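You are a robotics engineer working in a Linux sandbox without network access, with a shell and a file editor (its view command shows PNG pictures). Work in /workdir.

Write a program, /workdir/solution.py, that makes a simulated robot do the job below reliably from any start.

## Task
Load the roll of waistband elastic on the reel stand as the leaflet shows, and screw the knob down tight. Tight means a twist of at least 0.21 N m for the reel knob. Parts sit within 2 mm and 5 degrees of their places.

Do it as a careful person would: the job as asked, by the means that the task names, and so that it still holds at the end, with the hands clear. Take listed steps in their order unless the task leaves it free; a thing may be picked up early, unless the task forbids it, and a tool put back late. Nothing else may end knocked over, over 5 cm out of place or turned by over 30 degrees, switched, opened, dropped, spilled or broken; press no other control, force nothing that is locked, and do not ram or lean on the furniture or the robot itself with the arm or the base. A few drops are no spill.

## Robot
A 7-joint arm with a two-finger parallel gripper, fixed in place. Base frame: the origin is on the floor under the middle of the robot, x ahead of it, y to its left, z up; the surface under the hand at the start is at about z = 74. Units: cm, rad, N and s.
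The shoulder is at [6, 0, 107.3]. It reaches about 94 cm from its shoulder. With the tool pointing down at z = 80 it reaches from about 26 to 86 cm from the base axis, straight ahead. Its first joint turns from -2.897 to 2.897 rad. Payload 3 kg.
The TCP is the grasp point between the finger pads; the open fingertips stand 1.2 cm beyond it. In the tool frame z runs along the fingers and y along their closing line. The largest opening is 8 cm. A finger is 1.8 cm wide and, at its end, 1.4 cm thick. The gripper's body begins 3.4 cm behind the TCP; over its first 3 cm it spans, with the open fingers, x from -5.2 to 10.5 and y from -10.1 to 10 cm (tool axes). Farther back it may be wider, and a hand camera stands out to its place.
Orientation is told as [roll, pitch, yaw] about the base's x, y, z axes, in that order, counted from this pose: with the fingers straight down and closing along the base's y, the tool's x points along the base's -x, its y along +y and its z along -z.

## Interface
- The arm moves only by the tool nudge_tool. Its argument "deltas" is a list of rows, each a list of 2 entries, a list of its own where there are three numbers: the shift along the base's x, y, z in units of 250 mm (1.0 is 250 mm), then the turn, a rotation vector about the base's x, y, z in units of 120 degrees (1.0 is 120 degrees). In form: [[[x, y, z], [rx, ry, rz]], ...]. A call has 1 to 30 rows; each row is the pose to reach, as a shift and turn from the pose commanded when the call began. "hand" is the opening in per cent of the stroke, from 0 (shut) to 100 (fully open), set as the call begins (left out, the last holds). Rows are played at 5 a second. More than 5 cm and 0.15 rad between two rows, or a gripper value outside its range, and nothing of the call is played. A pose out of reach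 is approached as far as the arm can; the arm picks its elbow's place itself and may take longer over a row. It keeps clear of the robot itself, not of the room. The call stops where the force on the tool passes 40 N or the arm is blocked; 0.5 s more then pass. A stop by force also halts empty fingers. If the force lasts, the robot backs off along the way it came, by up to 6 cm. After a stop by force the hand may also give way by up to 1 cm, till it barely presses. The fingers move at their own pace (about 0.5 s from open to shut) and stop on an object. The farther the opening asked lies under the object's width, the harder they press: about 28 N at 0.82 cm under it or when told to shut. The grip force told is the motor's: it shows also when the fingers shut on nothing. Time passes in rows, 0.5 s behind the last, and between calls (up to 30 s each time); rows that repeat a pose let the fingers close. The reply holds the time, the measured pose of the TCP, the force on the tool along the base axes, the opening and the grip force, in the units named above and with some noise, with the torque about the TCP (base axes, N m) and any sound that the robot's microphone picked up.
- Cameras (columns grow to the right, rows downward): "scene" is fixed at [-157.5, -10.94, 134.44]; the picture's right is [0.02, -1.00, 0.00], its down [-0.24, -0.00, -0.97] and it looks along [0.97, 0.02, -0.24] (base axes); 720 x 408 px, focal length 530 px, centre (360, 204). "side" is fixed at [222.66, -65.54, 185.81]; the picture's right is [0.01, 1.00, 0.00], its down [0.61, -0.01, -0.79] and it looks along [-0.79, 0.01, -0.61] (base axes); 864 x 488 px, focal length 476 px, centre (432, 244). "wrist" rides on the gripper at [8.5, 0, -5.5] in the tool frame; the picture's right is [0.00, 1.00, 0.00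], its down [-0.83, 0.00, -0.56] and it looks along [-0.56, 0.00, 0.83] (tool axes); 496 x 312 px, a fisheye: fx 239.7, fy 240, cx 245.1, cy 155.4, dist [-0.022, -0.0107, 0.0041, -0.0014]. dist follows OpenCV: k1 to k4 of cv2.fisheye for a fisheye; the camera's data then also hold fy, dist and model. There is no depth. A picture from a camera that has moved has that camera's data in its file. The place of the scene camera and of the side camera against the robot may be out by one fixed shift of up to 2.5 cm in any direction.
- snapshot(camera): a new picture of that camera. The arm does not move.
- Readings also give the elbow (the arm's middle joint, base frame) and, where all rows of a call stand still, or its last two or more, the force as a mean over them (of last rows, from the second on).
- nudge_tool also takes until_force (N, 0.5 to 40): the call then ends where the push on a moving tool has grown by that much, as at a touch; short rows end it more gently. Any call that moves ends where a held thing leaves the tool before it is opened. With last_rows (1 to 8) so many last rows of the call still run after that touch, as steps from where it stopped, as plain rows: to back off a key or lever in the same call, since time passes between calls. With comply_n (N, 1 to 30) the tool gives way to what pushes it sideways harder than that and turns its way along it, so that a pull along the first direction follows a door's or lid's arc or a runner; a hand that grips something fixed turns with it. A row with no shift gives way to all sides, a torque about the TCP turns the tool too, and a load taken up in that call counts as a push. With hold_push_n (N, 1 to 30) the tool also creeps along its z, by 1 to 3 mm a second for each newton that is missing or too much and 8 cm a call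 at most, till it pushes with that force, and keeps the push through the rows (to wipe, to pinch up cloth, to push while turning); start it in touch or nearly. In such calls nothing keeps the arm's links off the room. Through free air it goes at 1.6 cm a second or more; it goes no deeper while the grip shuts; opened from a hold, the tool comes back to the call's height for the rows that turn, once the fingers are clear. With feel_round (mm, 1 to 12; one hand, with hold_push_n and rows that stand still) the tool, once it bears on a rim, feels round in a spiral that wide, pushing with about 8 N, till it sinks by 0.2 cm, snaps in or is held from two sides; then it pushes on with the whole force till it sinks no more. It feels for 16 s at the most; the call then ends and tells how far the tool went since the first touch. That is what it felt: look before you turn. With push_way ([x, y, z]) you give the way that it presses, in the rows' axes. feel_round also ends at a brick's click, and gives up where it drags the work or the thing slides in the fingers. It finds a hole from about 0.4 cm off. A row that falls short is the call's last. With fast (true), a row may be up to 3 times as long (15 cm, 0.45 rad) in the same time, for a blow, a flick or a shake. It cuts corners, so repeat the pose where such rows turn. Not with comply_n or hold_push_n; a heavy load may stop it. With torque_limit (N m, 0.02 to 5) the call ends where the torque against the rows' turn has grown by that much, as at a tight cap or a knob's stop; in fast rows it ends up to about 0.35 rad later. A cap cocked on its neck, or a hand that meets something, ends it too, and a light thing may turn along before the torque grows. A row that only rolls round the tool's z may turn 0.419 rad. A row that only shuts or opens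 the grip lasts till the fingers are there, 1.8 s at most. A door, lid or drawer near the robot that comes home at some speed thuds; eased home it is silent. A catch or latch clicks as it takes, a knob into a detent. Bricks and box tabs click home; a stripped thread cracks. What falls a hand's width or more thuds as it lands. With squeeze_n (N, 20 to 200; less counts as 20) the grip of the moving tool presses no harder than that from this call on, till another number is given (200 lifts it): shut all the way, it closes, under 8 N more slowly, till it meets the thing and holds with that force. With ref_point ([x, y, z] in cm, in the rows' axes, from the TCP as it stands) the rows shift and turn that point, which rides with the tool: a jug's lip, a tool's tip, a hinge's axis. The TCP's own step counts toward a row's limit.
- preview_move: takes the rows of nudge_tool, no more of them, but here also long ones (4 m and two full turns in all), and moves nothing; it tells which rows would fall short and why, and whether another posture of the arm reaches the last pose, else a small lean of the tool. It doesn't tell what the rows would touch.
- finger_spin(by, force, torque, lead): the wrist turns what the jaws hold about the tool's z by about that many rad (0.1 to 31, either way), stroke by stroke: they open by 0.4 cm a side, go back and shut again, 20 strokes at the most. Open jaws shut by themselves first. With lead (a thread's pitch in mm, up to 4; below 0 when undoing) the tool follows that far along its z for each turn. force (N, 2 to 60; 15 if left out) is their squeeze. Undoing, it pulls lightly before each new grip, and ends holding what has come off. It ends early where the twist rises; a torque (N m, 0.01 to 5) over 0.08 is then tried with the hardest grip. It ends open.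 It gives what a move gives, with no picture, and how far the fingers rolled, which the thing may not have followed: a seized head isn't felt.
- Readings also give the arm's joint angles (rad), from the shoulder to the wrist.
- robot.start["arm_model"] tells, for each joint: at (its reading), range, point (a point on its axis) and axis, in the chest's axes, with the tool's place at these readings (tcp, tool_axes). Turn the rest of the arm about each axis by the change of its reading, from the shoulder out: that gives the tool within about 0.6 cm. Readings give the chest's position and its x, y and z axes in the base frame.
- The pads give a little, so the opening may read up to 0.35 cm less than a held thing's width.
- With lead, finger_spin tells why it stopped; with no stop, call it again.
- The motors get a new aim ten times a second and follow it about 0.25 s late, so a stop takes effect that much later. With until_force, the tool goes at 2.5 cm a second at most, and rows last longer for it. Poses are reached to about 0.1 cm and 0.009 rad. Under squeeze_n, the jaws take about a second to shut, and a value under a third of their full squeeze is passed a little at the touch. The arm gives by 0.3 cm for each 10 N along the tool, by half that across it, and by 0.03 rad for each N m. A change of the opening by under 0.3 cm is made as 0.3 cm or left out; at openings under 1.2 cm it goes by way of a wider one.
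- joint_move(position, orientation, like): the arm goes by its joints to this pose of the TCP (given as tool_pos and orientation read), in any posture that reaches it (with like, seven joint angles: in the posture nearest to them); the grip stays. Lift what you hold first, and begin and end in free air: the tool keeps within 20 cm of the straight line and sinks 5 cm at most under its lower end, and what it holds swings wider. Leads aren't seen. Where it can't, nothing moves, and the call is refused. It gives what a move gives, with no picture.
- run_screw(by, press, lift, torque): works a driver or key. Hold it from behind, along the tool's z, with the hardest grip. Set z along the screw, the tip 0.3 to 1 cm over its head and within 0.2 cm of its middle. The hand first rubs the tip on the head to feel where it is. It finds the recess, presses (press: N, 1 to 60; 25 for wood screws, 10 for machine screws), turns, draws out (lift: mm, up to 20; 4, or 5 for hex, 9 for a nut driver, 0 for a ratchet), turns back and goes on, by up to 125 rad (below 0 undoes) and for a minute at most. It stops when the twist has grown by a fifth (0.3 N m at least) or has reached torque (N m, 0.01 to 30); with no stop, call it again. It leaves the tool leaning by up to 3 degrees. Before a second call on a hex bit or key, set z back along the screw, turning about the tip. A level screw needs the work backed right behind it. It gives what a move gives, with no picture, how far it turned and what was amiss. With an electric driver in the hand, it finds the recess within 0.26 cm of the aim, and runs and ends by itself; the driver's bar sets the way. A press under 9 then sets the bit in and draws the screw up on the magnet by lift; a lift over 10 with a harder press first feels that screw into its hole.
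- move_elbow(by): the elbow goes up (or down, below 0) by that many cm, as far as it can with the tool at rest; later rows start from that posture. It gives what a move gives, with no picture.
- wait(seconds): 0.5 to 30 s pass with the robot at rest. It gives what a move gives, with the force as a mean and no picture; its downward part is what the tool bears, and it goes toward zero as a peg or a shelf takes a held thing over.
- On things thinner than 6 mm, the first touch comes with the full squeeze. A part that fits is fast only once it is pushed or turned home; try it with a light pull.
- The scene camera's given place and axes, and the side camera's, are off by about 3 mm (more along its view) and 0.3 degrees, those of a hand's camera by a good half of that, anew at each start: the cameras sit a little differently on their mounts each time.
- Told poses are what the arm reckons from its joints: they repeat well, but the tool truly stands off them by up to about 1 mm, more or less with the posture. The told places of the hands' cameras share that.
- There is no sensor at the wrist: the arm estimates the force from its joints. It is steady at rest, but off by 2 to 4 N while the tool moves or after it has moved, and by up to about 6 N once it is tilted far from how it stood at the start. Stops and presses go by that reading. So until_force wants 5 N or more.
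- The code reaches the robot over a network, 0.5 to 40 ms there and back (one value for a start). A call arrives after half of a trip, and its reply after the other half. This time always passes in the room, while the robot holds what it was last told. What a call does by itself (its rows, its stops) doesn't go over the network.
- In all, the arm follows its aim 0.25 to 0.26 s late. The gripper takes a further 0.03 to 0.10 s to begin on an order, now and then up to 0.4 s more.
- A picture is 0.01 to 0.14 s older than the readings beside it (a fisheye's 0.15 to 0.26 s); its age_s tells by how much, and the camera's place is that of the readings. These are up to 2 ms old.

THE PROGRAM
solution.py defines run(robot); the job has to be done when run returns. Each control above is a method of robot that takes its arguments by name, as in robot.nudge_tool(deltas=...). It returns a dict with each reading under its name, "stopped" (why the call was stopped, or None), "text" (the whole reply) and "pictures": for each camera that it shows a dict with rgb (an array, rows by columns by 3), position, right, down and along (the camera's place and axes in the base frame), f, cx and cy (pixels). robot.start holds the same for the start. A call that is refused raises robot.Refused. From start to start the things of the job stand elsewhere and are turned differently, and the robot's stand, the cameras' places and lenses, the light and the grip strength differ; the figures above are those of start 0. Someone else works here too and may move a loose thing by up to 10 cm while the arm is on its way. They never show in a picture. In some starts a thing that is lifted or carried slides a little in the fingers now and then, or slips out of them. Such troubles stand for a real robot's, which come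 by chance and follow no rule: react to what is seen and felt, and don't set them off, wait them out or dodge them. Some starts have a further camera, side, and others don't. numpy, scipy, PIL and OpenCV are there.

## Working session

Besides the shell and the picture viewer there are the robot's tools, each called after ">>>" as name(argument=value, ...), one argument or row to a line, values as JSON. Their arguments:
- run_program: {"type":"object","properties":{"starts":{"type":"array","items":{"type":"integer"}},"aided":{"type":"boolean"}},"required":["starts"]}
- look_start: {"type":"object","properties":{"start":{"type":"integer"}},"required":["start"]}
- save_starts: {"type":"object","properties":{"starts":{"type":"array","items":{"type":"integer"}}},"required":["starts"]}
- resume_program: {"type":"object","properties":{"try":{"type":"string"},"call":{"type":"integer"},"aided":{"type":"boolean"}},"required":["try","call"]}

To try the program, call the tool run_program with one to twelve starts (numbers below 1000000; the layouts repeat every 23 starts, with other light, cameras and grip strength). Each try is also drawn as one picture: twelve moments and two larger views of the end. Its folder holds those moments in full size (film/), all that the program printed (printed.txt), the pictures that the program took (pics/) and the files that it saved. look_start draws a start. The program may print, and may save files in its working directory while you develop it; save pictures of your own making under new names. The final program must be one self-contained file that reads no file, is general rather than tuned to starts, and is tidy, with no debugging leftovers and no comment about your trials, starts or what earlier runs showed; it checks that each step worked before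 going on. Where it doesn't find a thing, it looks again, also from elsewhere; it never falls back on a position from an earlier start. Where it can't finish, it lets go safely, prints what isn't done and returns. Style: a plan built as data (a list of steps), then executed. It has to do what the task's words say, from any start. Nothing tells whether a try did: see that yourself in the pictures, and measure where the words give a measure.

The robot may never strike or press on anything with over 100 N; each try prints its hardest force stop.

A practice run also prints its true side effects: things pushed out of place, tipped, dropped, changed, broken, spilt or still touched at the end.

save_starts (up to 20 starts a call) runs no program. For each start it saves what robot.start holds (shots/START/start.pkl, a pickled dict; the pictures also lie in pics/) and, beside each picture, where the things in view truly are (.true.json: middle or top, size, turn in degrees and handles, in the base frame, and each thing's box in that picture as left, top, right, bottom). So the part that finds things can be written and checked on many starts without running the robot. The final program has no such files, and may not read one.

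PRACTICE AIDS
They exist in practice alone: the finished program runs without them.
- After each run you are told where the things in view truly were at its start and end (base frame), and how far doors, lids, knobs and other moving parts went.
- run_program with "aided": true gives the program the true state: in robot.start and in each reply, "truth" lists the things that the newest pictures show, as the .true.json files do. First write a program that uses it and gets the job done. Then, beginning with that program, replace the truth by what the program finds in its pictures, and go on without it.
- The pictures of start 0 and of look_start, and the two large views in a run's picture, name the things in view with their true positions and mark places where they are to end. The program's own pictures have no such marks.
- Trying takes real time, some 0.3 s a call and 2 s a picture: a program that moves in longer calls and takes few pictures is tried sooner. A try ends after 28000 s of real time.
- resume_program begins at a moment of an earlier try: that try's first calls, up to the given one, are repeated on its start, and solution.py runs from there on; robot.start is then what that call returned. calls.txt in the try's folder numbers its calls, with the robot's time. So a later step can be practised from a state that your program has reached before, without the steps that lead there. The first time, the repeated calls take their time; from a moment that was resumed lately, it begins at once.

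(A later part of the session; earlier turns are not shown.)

```bash
cd /workdir && cat src/c_job.py
```

```text
# ---------------------------------------------------------------- the job

@dataclass(frozen=True)
class Fitting:
    """How a part is held and where it goes. Heights on the stand count from the stand's foot."""
    part: Part
    width: float         # of what the jaws close on
    offset: float        # from the part's axis to the middle of that
    grip: float          # TCP over the part's foot
    rock: float          # how far the closing jaws may tip it, rad
    skew: float          # how askew it may lie in the jaws, rad
    entry: float         # its foot meets what it goes over
    seat: float          # its foot when it is home
    lowest: float        # the TCP, with the hand still clear of the spindle and the core


FITTINGS = {fitting.part: fitting for fitting in (
    Fitting(LOWER, width=2.8, offset=0.0, grip=2.4, rock=0.04, skew=0.2, entry=8.8, seat=3.0, lowest=5.7),
    Fitting(CORE, width=5.0, offset=0.0, grip=2.2, rock=0.12, skew=0.2, entry=5.6, seat=3.3, lowest=5.7),
    Fitting(ROLL, width=3.1, offset=3.95, grip=2.6, rock=0.35, skew=0.2, entry=5.8, seat=3.3, lowest=7.2),
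    Fitting(UPPER, width=2.8, offset=0.0, grip=2.0, rock=0.04, skew=0.2, entry=8.8, seat=5.8, lowest=5.7),
    Fitting(KNOB, width=3.15, offset=0.0, grip=1.8, rock=0.2, skew=0.03, entry=8.8, seat=7.9, lowest=5.7),
)}
PITCH = 1.25             # of the stud, mm
TORQUE = 0.3             # asked of the knob, N m; it must come to at least 0.21
ATTEMPTS = 6


class Setback(Exception):
    """A step did not work out, and may be tried again."""


class Stuck(Exception):
    """The job cannot be finished."""


def hand_points(opening):
    """Points on the fingers and on the underside of the hand, in the tool's axes."""
    fingers = [[x, side * (opening / 2 + y), z] for side in (-1, 1) for x in (-0.9, 0.0, 0.9)
               for y, z in ((0.0, 1.2), (1.4, 1.2), (1.5, -0.6), (2.6, -3.2))]
    body = [[x, y, -3.4] for x in np.linspace(-5.2, 10.5, 17) for y in np.linspace(-10.1, 10.1, 21)
            if abs(x) < 5.3 or abs(y) < 6]
    return np.array(fingers + body)


def clearance(points, part, spot):
    """How far the points stay from a part, taken as a disc with a post in its middle."""
    height = (points - spot.foot) @ spot.axis
    distance = np.linalg.norm(points - spot.foot - height[:, None] * spot.axis, axis=1)
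    disc = np.maximum(distance - part.radius, height - (part.height if part.radius < 6 else part.face))
    post = np.maximum(distance - 1.4, height - part.height)
    return float(np.minimum(disc, post).min())


def apart(one, other):
    return float(np.linalg.norm((one.foot - other.foot)[:2]))


class Job:
    def __init__(self, robot):
        self.arm = Arm(robot)
        self.known = {}          # where each part was last seen
        self.stack = [STAND]     # what stands on the spindle's axis, from the bottom up
        self.held = None         # the part in the jaws
        self.hold = None         # and where it lies in the tool's axes
        self.spin = 0.0

    # ---- looking

    def travel(self, *goals, **options):
        if not self.arm.move(*goals, **options):
            raise Setback('the arm was stopped on its way')

    def go_over(self, pose, **options):
        """Go to a pose by a way that passes over everything on the table."""
        safe = TABLE + STAND.height + 4.0
        here = self.arm.aim
        goals = [here.at_height(safe)] if here.point[2] < safe - 0.5 else []
        goals += [pose.at_height(safe)] if pose.point[2] < safe - 0.5 else []
        self.travel(*goals, pose, **options)

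    def look(self):
        """A picture, less what the held part hides."""
        view = self.arm.look()
        if self.held:
            view.hide_part(self.held, self.arm.pose.to_base(self.hold))
        return view

    def sight(self, view, part, bases=(0.4,)):
        """The likeliest place of a part in a view, or None. bases: heights over the table to try."""
        for base in bases:
            found = []
            for score, guess in candidates(view, part, TABLE + base):
                if not 30 < bearing(guess.foot)[1] < 93:
                    continue
                if part.radius < 5 and (STAND not in self.known or apart(guess, self.known[STAND]) > 50):
                    continue
                far = np.linalg.norm(view.origin - guess.foot) > 30
                spot = measure([view], part, guess, 1.2, (2.0, 0.5, 0.03) if far or part is KNOB else (2.0, 1.0, 0.1))
                if spot.quality > (0.7 if part.radius > 6 else 0.55):
                    spot.quality *= score
                    found.append(spot)
            if found:
                return max(found, key=lambda spot: spot.quality)
        return None

    def survey(self):
        """Look over the table from high up until every part is found."""
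        first = bearing(self.arm.pose.point)[0]
        sweep = [first + np.radians(angle) for angle in (0, -35, 35, -70, 70, -105, 105)]
        sweep = [direction for direction in sweep if abs(direction) < np.radians(135)]
        seen_from = []
        while sweep:
            direction = sweep.pop(0)
            self.travel(posed(point_at(direction, 49.0, TABLE + 38.0)), hand=100)
            seen_from.append(direction)
            view = self.look()
            for part in PARTS:
                spot = self.sight(view, part)
                if spot and (part not in self.known or spot.quality > self.known[part].quality):
                    self.known[part] = spot
                if spot and part is STAND:
                    view.hide(np.vstack([spot.at(h) + 2.0 * spot.spokes(8) for h in (1.0, part.height)]))
            if STAND in self.known:
                middle = bearing(self.known[STAND].foot)[0]
                unseen = [middle + turn_by for turn_by in (0.0, -0.45, 0.45)
                          if min(abs(middle + turn_by - np.array(seen_from))) < 0.2]
                if unseen[:1] == [middle] and len(self.known) == len(PARTS):
                    return
                sweep = [middle + by for by in (0.0, -0.45, 0.45) if middle + by not in unseen]
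        if STAND not in self.known:
            raise Stuck('the reel stand was not found')

    def lookouts(self, part):
        """Poses to look for a part from: about where it was, then over the whole table."""
        direction, distance = bearing(self.known.get(part, self.known[STAND]).foot)
        middle = bearing(self.known[STAND].foot)[0]
        distance = np.clip(distance, 48.0, 72.0)
        if self.held:
            for by in (18.0, -18.0, 26.0, -26.0):
                yield posed(point_at(direction + by / distance, distance - 4.0, TABLE + 18.0))
            return
        yield posed(point_at(direction, distance - 2.0, TABLE + 24.0))
        for by in (0.0, -0.45, 0.45):
            yield posed(point_at(middle + by, 49.0, TABLE + 38.0))
        for by in (0.35, 0.0, -0.35):
            yield posed(point_at(middle + by, 68.0, TABLE + 30.0))
        for by in (-0.4, 0.4):
            yield posed(point_at(middle + by, 40.0, TABLE + 30.0))

    def bases(self, part):
        """Heights over the table at which a part may lie."""
        if part in self.stack:
            return (FITTINGS[part].seat if part in FITTINGS else 0.0,)
        return (0.4,) + tuple(FITTINGS[other].seat + other.face if other in FITTINGS else other.face
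                              for other in self.stack if other.radius > 5)

    def close_look(self, part):
        """Look at a part from just over where it was last seen. Gives the view, or None if it is not there."""
        for _ in range(3):
            last = self.known[part]
            direction, distance = bearing(last.foot)
            height = max(last.at(part.face)[2] + 10.0, TABLE + STAND.height + 4.0)
            if part in self.stack:
                height = max(height, TABLE + STAND.height + 6.0)
            self.go_over(posed(point_at(direction, min(distance, 79.0), height), self.spin), hand=100)
            view = self.look()
            spot = self.sight(view, part, self.bases(part))
            if not spot:
                return None
            self.known[part] = spot
            if apart(spot, last) < 3.0:
                return view
        return None

    def find(self, part):
        """Measure a part from close by; where it is gone, search for it."""
        view = self.close_look(part) if part in self.known else None
        for pose in self.lookouts(part):
            if view:
                break
            self.go_over(pose)
            spot = self.sight(self.look(), part, self.bases(part))
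            if spot:
                self.known[part] = spot
                view = self.close_look(part)
        if not view:
            raise Stuck(f'the {part.name} was not found')
        return view

    def calibrate(self, part):
        """Find how far the camera sits from its told place, by measuring one part from several sides."""
        for _ in range(3):
            views = [self.find(part)]
            over = self.arm.aim.point
            for spin, lean in ((0.0, -0.4), (1.1, 0.0), (-1.1, 0.0)):
                self.travel(posed(over, spin, lean))
                views.append(self.look())
            spots = [measure([view], part, self.known[part]) for view in views]
            terms = np.vstack([np.c_[np.eye(3), -view.axes.T] for view in views] + [np.c_[np.zeros((3, 3)), 0.1 * np.eye(3)]])
            feet = np.concatenate([spot.foot for spot in spots] + [np.zeros(3)])
            answer = np.linalg.lstsq(terms, feet, rcond=None)[0]
            if min(spot.quality for spot in spots) > 0.6 and np.abs(terms @ answer - feet).max() < 0.2:
                self.arm.camera_error += answer[3:]
                return
        raise Stuck('the hand camera could not be checked')

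    # ---- the stand and what is on it

    def on_stand(self, height):
        return Spot(self.known[STAND].foot + height * UP, UP)

    def seat_of(self, part):
        return self.on_stand(FITTINGS[part].seat if part in FITTINGS else 0.0)

    def stand_is_under(self, part, spot):
        """Put the stand, and all that is on it, under a part of the stack that was just measured."""
        self.known[STAND] = Spot(np.r_[spot.at(part.face)[:2], self.known[STAND].foot[2]], UP)
        for other in self.stack[1:]:
            self.known[other] = self.seat_of(other)

    def track_stand(self, view):
        """Measure the stand by the topmost wide rim on it. False if it is not where it was."""
        rim = [part for part in self.stack if part.radius > 6][-1]
        for part in self.stack[self.stack.index(rim) + 1:]:
            view.hide_part(part, self.seat_of(part))
        spot = measure([view], rim, self.seat_of(rim), 0.8, (1.0, 0.01, 0.002))
        if spot.quality < 0.5 or apart(spot, self.known[STAND]) > 1.0:
            return False
        self.stand_is_under(rim, spot)
        return True

    def find_stand(self):
        """Find the stand anew, with an empty hand or past a held part."""
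        top = [part for part in self.stack if part.radius > 5][-1]
        if not self.held:
            self.spin = 0.0
            self.find(top)
            self.stand_is_under(top, self.known[top])
            return
        for pose in self.lookouts(top):
            self.travel(pose, pace=2.0)
            spot = self.sight(self.look(), top, self.bases(top))
            if spot:
                self.stand_is_under(top, spot)
                return
        raise Setback('the stand does not show past the held part')

    # ---- picking up

    def obstacles(self, part, view):
        """What lies about a part: the stack, and the loose parts as this view shows them."""
        found = [(other, self.seat_of(other)) for other in self.stack if other is not part]
        for other in PARTS:
            if other is not part and other not in self.stack:
                spot = self.sight(view, other)
                found += [(other, place) for place in (spot, self.known.get(other)) if place]
        return found

    def plan_grasp(self, fitting, spot, obstacles):
        """The grasp in reach that keeps the hand clearest and holds the part straightest: (pose, spin)."""
        part, points = fitting.part, hand_points(fitting.width + 1.4)
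        floor = part.face if part.radius > 6 else 0.0
        tilt = turn(np.cross(UP, spot.axis))
        wanted = -np.pi / 2 if fitting.offset else 0.0
        options = []
        for spin in np.radians(np.arange(-105, 106, 15)):
            wall = -np.sign(-spin) * (tilt @ posed(spot.foot, spin).axes[:, 1])
            for lean in np.radians(np.arange(0, 27, 1.0)):
                axes = tilt @ posed(spot.foot, spin, lean).axes
                sunk = -(points @ axes.T @ spot.axis)[:24].min()
                pose = Pose(spot.at(max(fitting.grip, floor + sunk + 0.15)) + fitting.offset * wall, axes)
                if pose.in_reach():
                    break
            rock, skew = np.abs(np.arcsin(spot.axis @ axes[:, :2]))[::-1]
            if not pose.in_reach() or rock > fitting.rock or (fitting.offset and spin == 0):
                continue
            hand = pose.point + points @ axes.T
            room = min([clearance(hand, *other) for other in obstacles] + [hand[24:, 2].min() - TABLE - 0.8])
            cost = 4 * max(0.8 - room, 0) + 0.2 * abs(spin - wanted) + 2 * lean + 1.5 * (skew > fitting.skew)
            options.append((cost, spin, pose))
        if not options:
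            raise Stuck(f'the {part.name} is out of reach')
        _, spin, pose = min(options, key=lambda option: option[0])
        return pose, spin

    def confirm(self, part, views):
        """Take one more picture of a part on the way to it, and measure it from all of them."""
        view, last = self.look(), self.known[part]
        sway = (1.0, 0.5, 0.01 if part is KNOB else 0.1)
        alone = measure([view], part, last, 0.4, (0.3, 0.1, 0.02))
        if alone.quality < 0.35 or apart(alone, last) > 0.5:
            raise Setback(f'the {part.name} is no longer where it was')
        views.append(view)
        self.known[part] = measure(views, part, last, 0.2, sway)

    def pick(self, fitting):
        part = fitting.part
        self.spin = -np.pi / 2 if fitting.offset else 0.0
        views = [self.find(part)]
        if part is KNOB:
            self.known[part] = measure(views, part, Spot(self.known[part].foot, UP), 0.3, (1.0, 0.5, 0.01))
        obstacles = self.obstacles(part, views[0])
        grasp, self.spin = self.plan_grasp(fitting, self.known[part], obstacles)
        ready = grasp.drawn_back(4.5)
        self.travel(Pose(self.arm.aim.point, grasp.axes), ready, hand=(fitting.width + 1.4) / 8 * 100)
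        for _ in range(2):
            before = self.known[part]
            self.confirm(part, views)
            grasp = grasp.shifted(self.known[part].at(fitting.grip) - before.at(fitting.grip))
            if not self.arm.creep(grasp, pace=0.5, rest=2):
                raise Setback(f'the fingers met something on the way to the {part.name}')
        self.arm.shut()
        lying = self.arm.pose.to_tool(self.known[part])
        axis = unit(lying.axis * [1, 0, 1])
        middle = lying.at(fitting.grip) * [1, 0, 1] + [0, np.sign(lying.foot[1]) * fitting.offset, 0]
        self.held, self.hold = part, Spot(middle - fitting.grip * axis, axis)
        self.check_grip()

    def check_grip(self):
        part = self.held
        if abs(self.arm.gap - FITTINGS[part].width) > 0.6:
            self.held = None
            raise Setback(f'the {part.name} is not in the jaws')

    # ---- putting on

    def holding_at(self, foot):
        """The pose that holds the part upright with its foot at this point."""
        axes = posed(foot, self.spin).axes
        lean = np.cross(axes @ self.hold.axis, UP)
        axes = turn(unit(lean) * np.arcsin(np.linalg.norm(lean))) @ axes
        return Pose(foot - axes @ self.hold.foot, axes)

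    def carry(self, *goals):
        arrived = self.arm.move(*goals, pace=2.0)
        self.check_grip()
        if not arrived:
            raise Setback('the arm was stopped on its way')

    def measure_hold(self, view):
        """See how the held part lies in the jaws now."""
        part, pose = self.held, self.arm.pose
        sway = (0.1, 0.3, 0.01) if part is KNOB else (0.5, 0.5, 0.1)
        spot = max((measure([view], part, pose.to_base(self.hold), reach, sway) for reach in (0.3, 1.0)),
                   key=lambda spot: spot.quality)
        if spot.quality < 0.35:
            raise Setback(f'the {part.name} lies askew in the jaws')
        self.hold = pose.to_tool(spot)
        view.hide_part(part, spot)

    def bring_over_stand(self):
        """Carry the part low to the stand's side, then up and over the spindle."""
        part = self.held
        foot = self.arm.aim.to_base(self.hold).foot
        over = self.on_stand(STAND.height + 1.0).foot
        low = max(foot[2] + 1.5, TABLE + 5.0)
        away = (foot - over) * [1, 1, 0]
        goals = [self.arm.aim.shifted((low - foot[2]) * UP)]
        if np.linalg.norm(away) > part.radius + STAND.radius + 3.0:
            side = np.r_[(over + unit(away) * (part.radius + STAND.radius + 1.5))[:2], low]
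            goals.append(self.holding_at(side))
        self.carry(*goals, goals[-1].shifted((over[2] - low) * UP), self.holding_at(over))

    def line_up(self, height):
        """Hold the part over the spindle with its foot at this height, by sight."""
        for _ in range(5):
            view = self.arm.look()
            self.measure_hold(view)
            if not self.track_stand(view):
                self.carry(self.holding_at(np.r_[self.arm.aim.to_base(self.hold).foot[:2], TABLE + STAND.height + 2.0]))
                self.find_stand()
                self.carry(self.holding_at(self.on_stand(STAND.height + 1.0).foot))
                continue
            goal, now = self.holding_at(self.on_stand(height).foot), self.arm.pose
            miss = self.on_stand(height).foot - now.to_base(self.hold).foot
            if np.linalg.norm(miss[:2]) < 0.06 and abs(miss[2]) < 0.2:
                return
            if abs(miss[2]) < 0.2:
                goal = goal.shifted(self.arm.aim.point - now.point)
            level = [goal.at_height(self.arm.aim.point[2])] if np.linalg.norm(miss[:2]) > 0.3 else []
            self.carry(*level, goal)
        if np.linalg.norm(miss[:2]) > 0.3:
            raise Setback(f'the {self.held.name} does not line up with the spindle')

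    def foot_height(self):
        return self.arm.pose.to_base(self.hold).foot[2] - self.known[STAND].foot[2]

    def lower(self, fitting):
        """Let the part down toward its seat, as far as it goes and the hand has room."""
        drop = min(self.foot_height() - fitting.seat - 0.05,
                   self.arm.pose.point[2] - self.known[STAND].foot[2] - fitting.lowest)
        arrived = drop < 0.1 or self.arm.creep(self.arm.aim.shifted(-drop * UP))
        self.check_grip()
        return arrived

    def thread_on(self, fitting):
        """Slide the held part over the spindle, the hub or the core."""
        for _ in range(3):
            self.line_up(fitting.entry + 0.5)
            if not self.lower(fitting) and self.foot_height() > fitting.entry - 0.7:
                self.arm.feel_for_hole(8)
                self.arm.move(self.arm.aim.shifted(0.25 * UP), rest=0)
                self.check_grip()
            self.measure_hold(self.arm.look())
            if self.foot_height() < fitting.entry - 0.6:
                return
            self.carry(self.arm.aim.shifted((STAND.height + 1.0 - self.foot_height()) * UP))
        raise Setback(f'the {fitting.part.name} does not go on')

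    def let_go(self):
        width = self.arm.gap + (0.45 if FITTINGS[self.held].offset else 1.2)
        self.known[self.held], self.held = self.arm.pose.to_base(self.hold), None
        self.arm.open_to(width)
        self.arm.move(self.arm.aim.at_height(max(self.arm.aim.point[2] + 3.0, TABLE + STAND.height + 6.0)), pace=1.5)

    def is_home(self, fitting):
        """Look whether the part sits level on its seat."""
        part = fitting.part
        self.go_over(posed(self.on_stand(STAND.height + 6.0).foot, self.spin), hand=100)
        spot = measure([self.look()], part, self.seat_of(part), 0.6, (1.0, 0.5, 0.05))
        miss = spot.foot - self.seat_of(part).foot
        return spot.quality > 0.5 and np.linalg.norm(miss[:2]) < 0.5 and abs(miss[2]) < 0.2 and spot.axis[2] > np.cos(0.06)

    def mount(self, part):
        """Put a part in its place on the stand."""
        fitting = FITTINGS[part]
        for _ in range(ATTEMPTS):
            try:
                self.pick(fitting)
                self.bring_over_stand()
                self.thread_on(fitting)
                self.let_go()
                if self.is_home(fitting):
                    self.stack.append(part)
                    return
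                raise Setback(f'the {part.name} is not home')
            except Setback as setback:
                print(f'Trying again: {setback}.')
                self.free_hand()
        raise Stuck(f'the {part.name} could not be put on')

    def start_knob(self, part):
        fitting = FITTINGS[part]
        self.pick(fitting)
        self.bring_over_stand()
        self.line_up(fitting.entry + 0.5)
        self.lower(fitting)
        self.arm.feel_for_hole(5)
        self.arm.look()

    def free_hand(self):
        if self.held:
            raise Stuck('part in hand')
        self.arm.open_to(self.arm.gap + 0.5)
        self.arm.move(self.arm.aim.drawn_back(4.0))

    def measure_stand(self):
        self.find(STAND)


PLAN = (
    ('look over the table', Job.survey, ()),
    ('check the hand camera', Job.calibrate, (LOWER,)),
    ('measure the stand', Job.measure_stand, ()),
    ('put the lower flange on the spindle', Job.mount, (LOWER,)),
    ('put the core over its hub', Job.mount, (CORE,)),
    ('put the roll over the core', Job.mount, (ROLL,)),
    ('put the upper flange on', Job.mount, (UPPER,)),
    ('start the knob on the stud', Job.start_knob, (KNOB,)),
)


def run(robot):
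    job = Job(robot)
    for number, (title, action, arguments) in enumerate(PLAN):
        try:
            action(job, *arguments)
        except (Stuck, Setback, robot.Refused) as trouble:
            print(f'Stopped: {trouble}. Not done: ' + '; '.join(step[0] for step in PLAN[number:]) + '.')
            return
        print(f'Done: {title}.')
```

```bash
cd /workdir && cat dev/hook.py && cat mk.sh && cat dev/ev.py && ls runs
```

```text
import pickle as _pk, builtins as _b, sys as _sys, traceback as _tb
_LOG = open('log.txt', 'w'); _T = {}; _N = [0]; _JOB = [None]
def _log(*a): _b.print(*a, file=_LOG, flush=True)
def print(*a):
    _log('PRINT', *a)
    if not str(a[0]).startswith('Done: '): _b.print(*a)
np.set_printoptions(precision=2, suppress=True)
def _who():
    f = _sys._getframe(2); names = []
    while f and len(names) < 9:
        if f.f_code.co_name not in ('<genexpr>', '<listcomp>', 'play', 'move', 'call', 'run', '_run'): names.append(f.f_code.co_name)
        f = f.f_back
    return '<'.join(names[:3])
_KNOWN = ('stopped', 'text', 'clock', 'tool_pos', 'orientation', 'force', 'torque', 'finger_gap', 'grasp_force', 'joint angles', 'elbow', "joints allow a turn about the tool's z of", 'chest position', 'chest axes', 'truth', 'pictures', 'mean force')
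class _Robot:
    def __init__(s, r): s._r = r; s.start = r.start; s.Refused = r.Refused; s.last = r.start; s.truth(r.start, 'start')
    def truth(s, r, tag):
        for t in r.get('truth') or []:
            o = _T.get(t['name']); _T[t['name']] = t
            if t['name'] in [p.name for p in PARTS] or 'board' in t['name'] or 'leaflet' in t['name']:
                if o is None or np.abs(np.subtract(o['centre'], t['centre'])).max() > 0.15 or abs(o['tilt'] - t['tilt']) > 1:
                    rel = ''
                    if _JOB[0] and _JOB[0].held and _JOB[0].held.name == t['name']:
                        p = Pose(np.array(s.last['tool_pos']), Rotation.from_euler('xyz', s.last['orientation']).as_matrix() @ DOWN); rel = 'in hand %s' % ((t['centre'] - p.point) @ p.axes)
                    _log('      TRUE', t['name'], t['centre'], 'tilt', t['tilt'], 'yaw', t['yaw'], t['foot_top_z'], rel)
    def __getattr__(s, name):
        def call(**kw):
            r = getattr(s._r, name)(**kw); who = _who()
            if name == 'snapshot':
                j = _JOB[0]
                _pk.dump(dict(pic=r['pictures'][kw['camera']], truth=r.get('truth'), state={k: v for k, v in s.last.items() if k != 'pictures'}, err=j.arm.camera_error.copy() if j else None, who=who, held=j.held.name if j and j.held else None), open('snap_%03d.pkl' % _N[0], 'wb'))
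                _log('snap', _N[0], who); _N[0] += 1
            elif 'tool_pos' in r:
                s.last = r
                _log('%.1f' % r['clock'], who, len(kw.get('deltas', [])), {k: (round(v, 2) if isinstance(v, float) else v) for k, v in kw.items() if k != 'deltas'}, r['tool_pos'], r['orientation'], 'F', r['force'], 'Mz', r['torque'][2], 'gap', r['finger_gap'], 'STOP %s' % r['stopped'] if r['stopped'] else '', {k: v for k, v in r.items() if k not in _KNOWN} or '')
            s.truth(r, name)
            return r
        return call
_measure = measure
def measure(views, part, guess, *a, **k):
    m = _measure(views, part, guess, *a, **k); t = _T.get(part.name)
    _log('   fit', part.name, _who.__call__() if 0 else _sys._getframe(1).f_code.co_name, len(views), m.foot, 'tilt', np.degrees(m.axis[:2]), 'q %.2f' % m.quality, 'moved', m.foot - guess.foot, 'err %s' % (m.at(part.height / 2) - [*t['centre'][:2], np.mean(t['foot_top_z']) if not t['tilt'] else t['centre'][2]]) if t else '')
    return m
_init = Job.__init__
def _init2(self, robot): _init(self, robot); _JOB[0] = self
Job.__init__ = _init2
_run = run
def run(robot):
    try: _run(_Robot(robot))
    except Exception: _log(_tb.format_exc()); raise
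    _log('camera error', _JOB[0].arm.camera_error)
#!/bin/bash
cd /workdir; cat src/a_sight.py src/b_arm.py src/c_job.py > solution.py
for f in "$@"; do cat $f >> solution.py; done
python3 -c "import ast;ast.parse(open('solution.py').read())"
import sys, glob, json, pickle, time; sys.path.insert(0,'/workdir/src')
from a_sight import *
R0=np.diag([-1.,1.,-1.])
def mk(pic,st):
    return View(pic,np.array(st['tool_pos'],float),Rotation.from_euler('xyz',st['orientation']).as_matrix()@R0,st['finger_gap'])
def load(f):
    d=pickle.load(open(f,'rb')); return mk(d['pic'],d['state']),{t['name']:t for t in d['truth'] or []}
def shot(s):
    d=pickle.load(open(f'/workdir/shots/{s}/start.pkl','rb')); g=glob.glob(f'/workdir/shots/{s}/pics/*wrist*.true.json')
    return mk(d['pictures']['wrist'],d),{t['name']:t for t in json.load(open(g[0]))['things']}
def true(T,p):
    t=T[p.name]; z=np.mean(t['foot_top_z'])-p.height/2 if not t['tilt'] else t['centre'][2]-p.height/2
    return Spot(np.array([*t['centre'][:2],z]),UP)
def draw(v,items,scale=2,mask=True):
    im=v.image.copy()
    if mask: im[v.clear==0]=im[v.clear==0]*0.6+[0,60,0]
    im=cv2.resize(im.clip(0,255).astype(np.uint8),None,fx=scale,fy=scale,interpolation=cv2.INTER_CUBIC)
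    for p,s in items:
        for view,h,arms,pix,ac,w,span in edge_points(v,p,s,0):
            for q in v.project(s.at(h)+arms): cv2.circle(im,tuple(((q+.5)*scale-.5).round().astype(int)),1,(255,0,255),-1)
    return im
def sheet(ims,cols,out='/tmp/a.png'):
    while len(ims)%cols: ims.append(0*ims[0])
    cv2.imwrite(out,np.vstack([np.hstack(ims[i:i+cols]) for i in range(0,len(ims),cols)])[...,::-1])
def zoom(v,p,s,reach=0.0,size=600,pad=12):
    E=edge_points(v,p,s,reach); P=np.vstack([v.project(s.at(c.height)+c.radius*s.spokes(24)) for c in p.circles])
    c=(P.min(0)+P.max(0))/2; half=(P.max(0)-P.min(0)).max()/2+pad; k=size/(2*half)
    M=np.array([[k,0,size/2-k*c[0]],[0,k,size/2-k*c[1]]])
    im=v.image.copy(); im[v.clear==0]=im[v.clear==0]*0.7+[0,40,0]
    im=cv2.warpAffine(im,M,(size,size),flags=cv2.INTER_CUBIC).clip(0,255).astype(np.uint8)
    f=lambda q: tuple((M@[*q,1]).round().astype(int))
    for view,h,arms,pix,ac,w,span in E:
        for q,e,ww in zip(v.project(s.at(h)+arms),pix,w):
            cv2.circle(im,f(q),1,(255,0,255),-1)
            if ww>0: cv2.circle(im,f(e),2,(0,255,0) if ww>.6 else (255,128,0),1)
    return im
002_start1
004_start5
005_start20
006_start20
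007_start20
008_start20
009_start46
009_start48
009_start56
009_start59
009_start61
009_start65
010_start46
010_start48
010_start59
010_start61
```

```bash
cd /workdir && for s in 46 48; do echo "=== $s"; grep -n "PRINT" runs/010_start$s/log.txt; done; echo; grep -n -B28 -A6 "fingers met" runs/010_start46/log.txt | cut -c1-260 | tail -36
```

```text
=== 46
38:PRINT Done: look over the table.
53:PRINT Done: check the hand camera.
59:PRINT Done: measure the stand.
106:PRINT Done: put the lower flange on the spindle.
151:PRINT Trying again: the reel core is not home.
200:PRINT Trying again: the reel core is not home.
254:PRINT Done: put the core over its hub.
304:PRINT Done: put the roll over the core.
318:PRINT Trying again: the fingers met something on the way to the upper flange.
377:PRINT Done: put the upper flange on.
422:PRINT Done: start the knob on the stud.
=== 48
39:PRINT Done: look over the table.
55:PRINT Done: check the hand camera.
60:PRINT Done: measure the stand.
114:PRINT Done: put the lower flange on the spindle.
136:PRINT Trying again: the reel core is not in the jaws.
181:PRINT Trying again: the reel core is not home.
247:PRINT Done: put the core over its hub.
296:PRINT Done: put the roll over the core.
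310:PRINT Trying again: the fingers met something on the way to the upper flange.
353:PRINT Done: put the upper flange on.
388:PRINT Done: start the knob on the stud.

290-163.1 feel_for_hole<thread_on<mount 3 {'hold_push_n': 8, 'feel_round': 4} [22.16, 61.43, 80.97] [0.047, 0.052, -0.337] F [-0.1, -1.3, 8.9] Mz 0.02 gap 3.06  {'the tool went since the first touch': [-0.59, 0.17, -0.24]}
291-      TRUE elastic roll [23.5, 65.3, 79.8] tilt 3 yaw -83.0 [78.1, 81.4] in hand [-0.05  4.04  1.36]
292-163.8 thread_on<mount<<module> 1 {} [22.15, 61.38, 80.97] [0.045, 0.053, -0.337] F [0.6, 0.2, 5.0] Mz 0.05 gap 3.06  
293-snap 42 look<thread_on<mount
294-   fit elastic roll <genexpr> 1 [23.53 65.22 78.47] tilt [-0.96 -2.1 ] q 0.76 moved [ 0.16 -0.03 -0.07] err [ 0.01 -0.03 -0.08]
295-   fit elastic roll <genexpr> 1 [23.53 65.22 78.47] tilt [-0.96 -2.1 ] q 0.76 moved [ 0.16 -0.03 -0.07] err [ 0.01 -0.03 -0.08]
296-165.7 open_to<let_go<mount 1 {'hand': 43.88} [22.12, 61.39, 81.03] [0.047, 0.052, -0.337] F [-0.9, 0.0, 2.1] Mz -0.05 gap 3.54  
297-      TRUE lower flange [23.7, 65.3, 78.3] tilt 0 yaw -158.0 [77.0, 79.6] 
298-      TRUE reel core [23.7, 65.3, 78.5] tilt 0 yaw 172.0 [77.3, 79.8] 
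299-      TRUE elastic roll [23.6, 65.3, 78.5] tilt 0 yaw -83.0 [77.3, 79.8] 
300-167.8 let_go<mount<<module> 8 {} [22.09, 61.34, 88.39] [0.039, 0.049, -0.337] F [-0.6, 0.8, -1.2] Mz -0.23 gap 3.55  
301-169.2 travel<go_over<is_home 4 {'hand': 100} [23.56, 65.08, 88.28] [-0.012, 0.0, -0.269] F [-2.2, -0.7, -0.9] Mz 0.02 gap 8.0  
302-snap 43 look<look<is_home
303-   fit elastic roll is_home 1 [23.42 65.35 77.23] tilt [0.82 0.43] q 0.82 moved [-0.19  0.21 -0.04] err [-0.16  0.06 -0.07]
304-PRINT Done: put the roll over the core.
305-174.2 travel<go_over<close_look 22 {'hand': 100} [4.29, 75.55, 86.33] [-0.007, 0.002, 1.585] F [1.4, -1.3, -0.1] Mz 0.0 gap 8.0  
306-snap 44 look<look<close_look
307-   fit upper flange sight 1 [ 4.33 75.46 74.77] tilt [-0.23  0.3 ] q 1.00 moved [-0.15  0.22  0.37] err [-0.18 -0.03 -0.03]
308-   fit upper flange sight 1 [22.75 89.22 74.46] tilt [-0.29  0.43] q 0.22 moved [0.52 0.98 0.06] err [18.24 13.73 -0.34]
309-   fit reel knob sight 1 [17.09 66.21 74.66] tilt [-0.2   0.01] q 0.26 moved [0.63 0.26 0.26] err [-29.91   3.01  -0.14]
310-   fit reel knob sight 1 [17.08 69.24 74.07] tilt [ 0.27 -0.18] q 0.27 moved [-0.38  0.54 -0.33] err [-29.92   6.04  -0.73]
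311-   fit reel knob sight 1 [11.03 66.84 74.42] tilt [ 0.04 -0.06] q 0.23 moved [-0.43  0.14  0.02] err [-35.97   3.64  -0.38]
312-   fit reel knob sight 1 [19.32 69.83 74.36] tilt [ 0.16 -0.15] q 0.27 moved [ 0.11 -0.87 -0.04] err [-27.67   6.63  -0.44]
313-176.3 travel<pick<mount 5 {'hand': 52.5} [4.23, 75.41, 80.78] [-0.016, 0.002, 1.592] F [1.5, -0.1, 0.3] Mz 0.03 gap 4.19  
314-snap 45 look<look<confirm
315-   fit upper flange confirm 1 [ 4.34 75.49 74.83] tilt [-0.01  0.4 ] q 0.95 moved [0.01 0.03 0.06] err [-0.16 -0.01  0.03]
316-   fit upper flange confirm 2 [ 4.33 75.48 74.82] tilt [-0.1   0.61] q 0.97 moved [0.01 0.01 0.04] err [-0.17 -0.01  0.02]
317-179.1 creep<pick<mount 11 {'until_force': 7} [4.26, 75.41, 76.39] [-0.014, 0.002, 1.59] F [-1.8, 0.2, 1.2] Mz 0.11 gap 4.19 STOP stopped in row 11: the force on the tool changed by as much as was asked; the commanded pose now lies on the row's line, as far
318:PRINT Trying again: the fingers met something on the way to the upper flange.
319-180.0 open_to<free_hand<mount 1 {'hand': 58.63} [4.28, 75.41, 76.39] [-0.014, 0.002, 1.59] F [-1.4, -0.1, 0.8] Mz 0.1 gap 4.7  
320-181.3 free_hand<mount<<module> 4 {} [4.22, 75.39, 80.43] [-0.014, 0.002, 1.59] F [-1.1, -0.4, 0.2] Mz -0.14 gap 4.7  
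321-183.1 travel<go_over<close_look 6 {'hand': 100} [4.3, 75.5, 86.87] [-0.005, 0.0, 1.59] F [-0.8, -1.5, -0.3] Mz -0.12 gap 8.0  
322-snap 46 look<look<close_look
323-   fit upper flange sight 1 [ 4.26 75.49 74.78] tilt [-0.28  0.47] q 0.97 moved [-0.08  0.11  0.38] err [-0.15 -0.01 -0.02]
324-   fit upper flange sight 1 [21.12 90.6  74.41] tilt [0.47 0.32] q 0.24 moved [-0.47  1.48  0.01] err [16.73 15.11 -0.39]
```

```bash
cd /workdir && grep -n -B16 -A8 "not in the jaws" runs/010_start48/log.txt | cut -c1-260
```

```text
120-   fit reel knob sight 1 [ 60.59 -48.66  74.46] tilt [ 0.44 -0.3 ] q 0.94 moved [ 0.06 -0.13  0.06] err [ 0.2  -0.16 -0.34]
121-   fit reel knob sight 1 [ 59.54 -31.75  74.41] tilt [-0.01 -0.01] q 0.24 moved [ 0.02 -0.98  0.01] err [-0.86 16.75 -0.39]
122-   fit reel knob sight 1 [ 74.4  -55.44  74.52] tilt [-0.29 -0.82] q 0.54 moved [-0.62 -0.16  0.12] err [14.   -6.96 -0.28]
123-   fit reel knob sight 1 [ 56.13 -26.81  74.35] tilt [ 0.18 -0.08] q 0.33 moved [-0.65 -0.03 -0.05] err [-4.27 21.69 -0.45]
124-56.8 travel<pick<mount 5 {'hand': 80.0} [58.62, -40.9, 81.48] [0.001, -0.003, -0.66] F [-0.3, -1.9, 1.4] Mz -0.06 gap 6.36  
125-snap 17 look<look<confirm
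126-   fit reel core confirm 1 [ 58.61 -40.97  74.69] tilt [-0.15 -0.26] q 1.00 moved [0.01 0.02 0.01] err [ 0.11  0.02 -0.11]
127-   fit reel core confirm 2 [ 58.61 -40.97  74.7 ] tilt [-0.27 -0.35] q 0.94 moved [0.01 0.03 0.02] err [ 0.1   0.02 -0.1 ]
128-59.7 creep<pick<mount 11 {'until_force': 7} [58.63, -40.92, 76.95] [0.001, -0.003, -0.66] F [0.5, -2.6, 2.4] Mz 0.06 gap 6.36  
129-snap 18 look<look<confirm
130-   fit reel core confirm 1 [ 58.6  -41.02  74.71] tilt [ 0.08 -0.01] q 1.00 moved [-0.01 -0.05  0.01] err [ 0.1  -0.02 -0.09]
131-   fit reel core confirm 3 [ 58.57 -40.98  74.73] tilt [ 0.22 -0.13] q 0.96 moved [-0.04 -0.01  0.04] err [ 0.08  0.02 -0.07]
132-61.0 creep<pick<mount 3 {'until_force': 7} [58.64, -40.92, 76.97] [0.001, -0.003, -0.66] F [0.5, -2.6, 2.3] Mz 0.06 gap 6.36  
133-62.4 shut<pick<mount 3 {'hand': 0} [58.64, -40.92, 76.95] [0.001, -0.003, -0.66] F [0.6, -2.7, 2.4] Mz 0.06 gap 4.88  
134-63.9 carry<bring_over_stand<mount 17 {} [60.09, -36.58, 81.26] [0.0, -0.005, -0.597] F [-0.8, -2.6, -1.1] Mz 0.05 gap 0.0 STOP stopped in row 6: the held thing left the tool; the commanded pose is now the measured one {'stopped in row 6': 'the held thing l
135-      TRUE reel core [58.0, -39.8, 76.0] tilt 0 yaw -84.0 [74.8, 77.3] in hand [-0.06 -3.84  5.26]
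136:PRINT Trying again: the reel core is not in the jaws.
137-64.9 open_to<free_hand<mount 1 {'hand': 6.25} [60.12, -36.55, 81.27] [0.002, -0.005, -0.597] F [0.1, -2.0, -0.4] Mz 0.05 gap 0.41  
138-66.2 free_hand<mount<<module> 4 {} [60.07, -36.53, 85.26] [0.002, -0.005, -0.597] F [0.2, -2.3, 0.9] Mz -0.02 gap 0.41  
139-67.7 travel<go_over<close_look 5 {'hand': 100} [58.52, -41.0, 86.79] [0.0, 0.0, -0.656] F [0.3, -2.8, 1.1] Mz 0.12 gap 7.96  
140-snap 19 look<look<close_look
141-   fit reel core sight 1 [ 58.16 -39.72  74.75] tilt [-1.05 -0.69] q 0.92 moved [0.03 0.19 0.35] err [ 0.14  0.06 -0.05]
142-   fit elastic roll sight 1 [ 73.88 -54.35  74.11] tilt [ 0.3  -4.81] q 0.67 moved [ 1.01 -0.72 -0.29] err [ 0.89 -0.35 -0.54]
143-   fit elastic roll sight 1 [ 73.3  -47.3   74.19] tilt [ 1.51 -1.39] q 0.27 moved [ 0.67 -0.17 -0.21] err [ 0.33  6.77 -0.47]
144-   fit reel knob sight 1 [ 60.6  -48.66  74.49] tilt [ 0.14 -0.06] q 0.94 moved [ 0.22 -0.06  0.09] err [ 0.2  -0.16 -0.31]
```

```bash
cd /workdir && sed -n 317p runs/010_start46/log.txt; sed -n 325,422p runs/010_start46/log.txt | grep -v "sight" | cut -c1-230
```

```text
179.1 creep<pick<mount 11 {'until_force': 7} [4.26, 75.41, 76.39] [-0.014, 0.002, 1.59] F [-1.8, 0.2, 1.2] Mz 0.11 gap 4.19 STOP stopped in row 11: the force on the tool changed by as much as was asked; the commanded pose now lies on the row's line, as far along as the tool got {'stopped in row 11': "the force on the tool changed by as much as was asked; the commanded pose now lies on the row's line, as far along as the tool got"}
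185.1 travel<pick<mount 5 {'hand': 52.5} [4.22, 75.52, 81.28] [-0.005, 0.008, 1.59] F [0.4, 0.6, -0.1] Mz 0.02 gap 4.19  
snap 47 look<look<confirm
   fit upper flange confirm 1 [ 4.25 75.5  74.77] tilt [0.07 0.19] q 1.00 moved [-0.    0.02 -0.01] err [-0.14  0.01 -0.03]
   fit upper flange confirm 2 [ 4.26 75.5  74.78] tilt [0.03 0.28] q 0.99 moved [ 0.    0.01 -0.01] err [-0.14  0.   -0.02]
188.2 creep<pick<mount 12 {'until_force': 7} [4.25, 75.52, 76.74] [-0.005, 0.008, 1.59] F [-0.2, -0.9, 1.5] Mz 0.14 gap 4.19  
snap 48 look<look<confirm
   fit upper flange confirm 1 [ 4.26 75.53 74.8 ] tilt [0.09 0.09] q 0.89 moved [-0.    0.04  0.03] err [-0.14  0.03  0.  ]
   fit upper flange confirm 3 [ 4.26 75.51 74.79] tilt [0.06 0.41] q 0.96 moved [-0.    0.01  0.01] err [-0.14  0.02 -0.01]
189.5 creep<pick<mount 3 {'until_force': 7} [4.25, 75.52, 76.75] [-0.005, 0.008, 1.59] F [-0.2, -0.9, 1.5] Mz 0.12 gap 4.19  
190.8 shut<pick<mount 3 {'hand': 0} [4.25, 75.52, 76.73] [-0.005, 0.008, 1.59] F [-0.1, -0.9, 1.6] Mz 0.14 gap 2.69  
195.5 carry<bring_over_stand<mount 21 {} [23.63, 65.15, 85.68] [0.002, 0.002, 1.311] F [-3.3, 1.1, -2.1] Mz -0.13 gap 2.69  
      TRUE upper flange [23.7, 65.2, 84.8] tilt 1 yaw -16.0 [83.6, 85.9] in hand [-0.07 -0.06  0.88]
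snap 49 look<line_up<thread_on
   fit upper flange <genexpr> 1 [23.53 65.18 83.68] tilt [ 0.43 -0.76] q 0.95 moved [-0.1   0.03 -0.05] err [-0.16 -0.03 -0.07]
   fit upper flange <genexpr> 1 [23.53 65.18 83.68] tilt [ 0.43 -0.76] q 0.95 moved [-0.1   0.03 -0.05] err [-0.16 -0.03 -0.07]
   fit lower flange track_stand 1 [23.5  65.29 76.97] tilt [0. 0.] q 0.88 moved [-0.11  0.15  0.  ] err [-0.2  -0.01 -0.03]
196.8 carry<line_up<thread_on 3 {} [23.54, 65.27, 85.25] [-0.011, 0.012, 1.311] F [-2.1, 0.1, -0.6] Mz 0.0 gap 2.69  
      TRUE upper flange [23.6, 65.3, 84.4] tilt 0 yaw -16.0 [83.3, 85.5] in hand [-0.05 -0.04  0.85]
snap 50 look<line_up<thread_on
   fit upper flange <genexpr> 1 [23.48 65.27 83.3 ] tilt [-0.07  0.16] q 0.97 moved [ 0.03 -0.    0.05] err [-0.12 -0.02 -0.05]
   fit upper flange <genexpr> 1 [23.48 65.27 83.3 ] tilt [-0.07  0.15] q 0.97 moved [ 0.03 -0.01  0.05] err [-0.12 -0.02 -0.05]
   fit lower flange track_stand 1 [23.55 65.31 76.97] tilt [-0.  0.] q 0.91 moved [0.05 0.01 0.  ] err [-0.15  0.01 -0.03]
198.0 carry<line_up<thread_on 3 {} [23.64, 65.25, 85.24] [-0.011, 0.012, 1.311] F [-2.5, 0.0, -0.8] Mz -0.02 gap 2.69  
snap 51 look<line_up<thread_on
   fit upper flange <genexpr> 1 [23.59 65.27 83.27] tilt [-0.05  0.21] q 0.98 moved [ 0.    0.02 -0.02] err [-0.11 -0.03 -0.03]
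   fit upper flange <genexpr> 1 [23.59 65.27 83.27] tilt [-0.05  0.21] q 0.98 moved [ 0.    0.02 -0.02] err [-0.11 -0.03 -0.03]
   fit lower flange track_stand 1 [23.53 65.3  76.97] tilt [-0. -0.] q 0.90 moved [-0.02 -0.   -0.  ] err [-0.17  0.   -0.03]
199.3 carry<line_up<thread_on 3 {} [23.54, 65.37, 85.21] [-0.011, 0.012, 1.311] F [-2.0, -0.3, -1.0] Mz 0.0 gap 2.69  
snap 52 look<line_up<thread_on
   fit upper flange <genexpr> 1 [23.48 65.35 83.27] tilt [-0.04  0.19] q 0.98 moved [-0.   -0.04  0.03] err [-0.12 -0.05  0.02]
   fit upper flange <genexpr> 1 [23.48 65.35 83.27] tilt [-0.04  0.19] q 0.98 moved [-0.   -0.04  0.03] err [-0.12 -0.05  0.02]
   fit lower flange track_stand 1 [23.55 65.26 76.97] tilt [0. 0.] q 0.88 moved [ 0.02 -0.04  0.  ] err [-0.15 -0.04 -0.03]
200.5 carry<line_up<thread_on 3 {} [23.66, 65.27, 85.2] [-0.011, 0.012, 1.311] F [-2.0, -0.1, -1.3] Mz -0.06 gap 2.69  
snap 53 look<line_up<thread_on
   fit upper flange <genexpr> 1 [23.6  65.26 83.21] tilt [-0.07  0.16] q 0.98 moved [-0.    0.01 -0.05] err [-0.1  -0.04 -0.04]
   fit upper flange <genexpr> 1 [23.6  65.26 83.21] tilt [-0.07  0.16] q 0.98 moved [-0.    0.01 -0.05] err [-0.1  -0.04 -0.04]
   fit lower flange track_stand 1 [23.55 65.28 76.97] tilt [ 0. -0.] q 0.93 moved [ 0.    0.01 -0.  ] err [-0.15 -0.02 -0.03]
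203.8 creep<lower<thread_on 13 {'until_force': 7} [23.66, 65.26, 81.84] [-0.011, 0.012, 1.311] F [-1.7, -0.2, 1.1] Mz 0.05 gap 2.69  
      TRUE upper flange [23.7, 65.3, 81.0] tilt 0 yaw -16.0 [79.8, 82.1] in hand [-0.06 -0.02  0.84]
snap 54 look<thread_on<mount
   fit upper flange <genexpr> 1 [23.61 65.25 79.89] tilt [-0.04  0.02] q 0.92 moved [0.01 0.   0.04] err [-0.09 -0.05 -0.01]
   fit upper flange <genexpr> 1 [23.61 65.25 79.89] tilt [-0.04  0.02] q 0.92 moved [0.01 0.   0.04] err [-0.09 -0.05 -0.01]
204.8 open_to<let_go<mount 1 {'hand': 48.62} [23.67, 65.26, 81.85] [-0.011, 0.012, 1.311] F [-1.7, -0.1, 1.6] Mz 0.06 gap 3.89  
      TRUE upper flange [23.8, 65.2, 80.8] tilt 0 yaw -16.0 [79.8, 81.9] 
206.8 let_go<mount<<module> 7 {} [23.64, 65.23, 88.76] [-0.011, 0.012, 1.311] F [-2.4, -1.6, -1.9] Mz -0.22 gap 3.89  
208.4 travel<go_over<is_home 3 {'hand': 100} [23.54, 65.3, 88.77] [0.0, 0.005, 1.31] F [-1.9, -0.7, -1.5] Mz -0.23 gap 7.97  
snap 55 look<look<is_home
   fit upper flange is_home 1 [23.63 65.23 79.75] tilt [-0.05 -0.08] q 1.00 moved [ 0.08 -0.04 -0.02] err [-0.17  0.03 -0.05]
PRINT Done: put the upper flange on.
211.2 travel<go_over<close_look 11 {'hand': 100} [47.33, 63.11, 86.77] [0.0, -0.003, 0.991] F [-0.9, -1.2, -1.7] Mz -0.01 gap 7.97  
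snap 56 look<look<close_look
   fit reel knob pick 1 [46.92 63.24 74.65] tilt [-0.03  0.04] q 0.98 moved [-0.    0.01 -0.  ] err [-0.08  0.04 -0.15]
213.2 travel<pick<start_knob 5 {'hand': 56.88} [46.95, 63.24, 80.93] [0.0, 0.0, 1.0] F [-1.0, 0.0, -0.4] Mz 0.04 gap 4.58  
snap 57 look<look<confirm
   fit reel knob confirm 1 [46.96 63.24 74.68] tilt [-0.01  0.15] q 0.78 moved [0.04 0.01 0.03] err [-0.04  0.04 -0.12]
   fit reel knob confirm 2 [46.92 63.19 74.73] tilt [-0.03  0.09] q 0.86 moved [-0.01 -0.04  0.09] err [-0.08 -0.   -0.07]
216.0 creep<pick<start_knob 11 {'until_force': 7} [46.92, 63.24, 76.55] [0.0, 0.0, 1.0] F [-0.2, 1.0, 1.7] Mz 0.1 gap 4.58  
      TRUE cone board [54.0, 54.0, 36.3] tilt 0 yaw 0.0 [34.5, 38.1] 
snap 58 look<look<confirm
   fit reel knob confirm 1 [46.95 63.24 74.77] tilt [-0.47 -0.17] q 0.62 moved [0.04 0.05 0.04] err [-0.06  0.04 -0.03]
   fit reel knob confirm 3 [46.89 63.15 74.81] tilt [-0.07  0.09] q 0.78 moved [-0.02 -0.04  0.08] err [-0.11 -0.05  0.01]
217.4 creep<pick<start_knob 3 {'until_force': 7} [46.9, 63.15, 76.66] [0.0, 0.0, 1.0] F [-0.2, 0.7, 0.1] Mz -0.03 gap 4.58  
218.7 shut<pick<start_knob 3 {'hand': 0} [46.89, 63.15, 76.65] [0.0, 0.0, 1.0] F [-0.3, 1.0, 0.2] Mz -0.04 gap 3.07  
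223.4 carry<bring_over_stand<start_knob 21 {} [23.54, 65.25, 85.62] [-0.002, -0.004, 1.309] F [3.1, 0.1, -0.2] Mz -0.03 gap 3.07  
      TRUE reel knob [23.6, 65.3, 84.8] tilt 0 yaw -126.0 [83.8, 85.9] in hand [-0.06 -0.04  0.82]
snap 59 look<line_up<start_knob
   fit reel knob <genexpr> 1 [23.49 65.36 83.77] tilt [-0.14  0.04] q 0.79 moved [-0.05  0.1  -0.01] err [-0.11  0.06 -0.03]
   fit reel knob <genexpr> 1 [23.49 65.35 83.77] tilt [-0.14  0.04] q 0.79 moved [-0.05  0.09 -0.01] err [-0.11  0.06 -0.03]
   fit upper flange track_stand 1 [23.63 65.24 79.77] tilt [-0.01 -0.02] q 1.00 moved [ 0.08 -0.04  0.  ] err [-0.17  0.04 -0.03]
224.8 carry<line_up<start_knob 3 {} [23.71, 65.18, 85.17] [-0.002, -0.004, 1.309] F [0.7, 1.7, -0.3] Mz -0.1 gap 3.07  
      TRUE reel knob [23.8, 65.2, 84.4] tilt 0 yaw -126.0 [83.3, 85.4] in hand [-0.04 -0.08  0.77]
snap 60 look<line_up<start_knob
   fit reel knob <genexpr> 1 [23.67 65.32 83.3 ] tilt [-0.15  0.04] q 0.80 moved [ 0.01  0.03 -0.01] err [-0.13  0.12  0.  ]
   fit reel knob <genexpr> 1 [23.67 65.32 83.3 ] tilt [-0.14  0.04] q 0.80 moved [ 0.    0.03 -0.01] err [-0.13  0.12  0.  ]
   fit upper flange track_stand 1 [23.62 65.23 79.77] tilt [-0.   -0.04] q 1.00 moved [-0.01 -0.01  0.  ] err [-0.18  0.03 -0.03]
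226.1 carry<line_up<start_knob 3 {} [23.63, 65.08, 85.04] [-0.002, -0.004, 1.309] F [0.9, 1.3, 0.2] Mz -0.07 gap 3.07  
snap 61 look<line_up<start_knob
   fit reel knob <genexpr> 1 [23.6  65.25 83.14] tilt [-0.17 -0.1 ] q 0.83 moved [ 0.01  0.04 -0.04] err [-0.1   0.15 -0.06]
   fit reel knob <genexpr> 1 [23.6  65.25 83.14] tilt [-0.17 -0.09] q 0.83 moved [ 0.01  0.03 -0.03] err [-0.1   0.15 -0.06]
   fit upper flange track_stand 1 [23.54 65.22 79.77] tilt [-0.02 -0.02] q 0.97 moved [-0.08 -0.01 -0.  ] err [-0.26  0.02 -0.03]
227.4 carry<line_up<start_knob 3 {} [23.62, 65.07, 85.19] [-0.002, -0.004, 1.309] F [0.7, 1.2, -0.5] Mz -0.09 gap 3.07  
snap 62 look<line_up<start_knob
   fit reel knob <genexpr> 1 [23.57 65.27 83.29] tilt [-0.09 -0.24] q 0.80 moved [-0.02  0.03  0.  ] err [-0.13  0.17 -0.06]
   fit reel knob <genexpr> 1 [23.57 65.27 83.29] tilt [-0.08 -0.23] q 0.80 moved [-0.02  0.03  0.  ] err [-0.13  0.17 -0.06]
   fit upper flange track_stand 1 [23.61 65.24 79.77] tilt [-0.01 -0.04] q 0.97 moved [0.07 0.01 0.  ] err [-0.19  0.04 -0.03]
229.0 creep<lower<start_knob 6 {'until_force': 7} [23.66, 65.09, 84.53] [-0.002, -0.004, 1.309] F [0.1, 0.4, 1.7] Mz 0.14 gap 3.06 STOP stopped in row 4: the force on the tool changed by as much as was asked; the commanded pose no
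      TRUE reel knob [23.8, 65.2, 83.7] tilt 0 yaw -118.0 [82.6, 84.7] in hand [-0.14 -0.11  0.83]
234.1 feel_for_hole<start_knob<<module> 3 {'hold_push_n': 5, 'feel_round': 4} [23.66, 65.09, 84.54] [0.0, -0.005, 1.302] F [-0.1, 0.2, 1.9] Mz 0.13 gap 3.06 STOP stopped in row 3: it sank and bears again, or is held from two sides
snap 63 look<start_knob<<module>
PRINT Done: start the knob on the stud.
```

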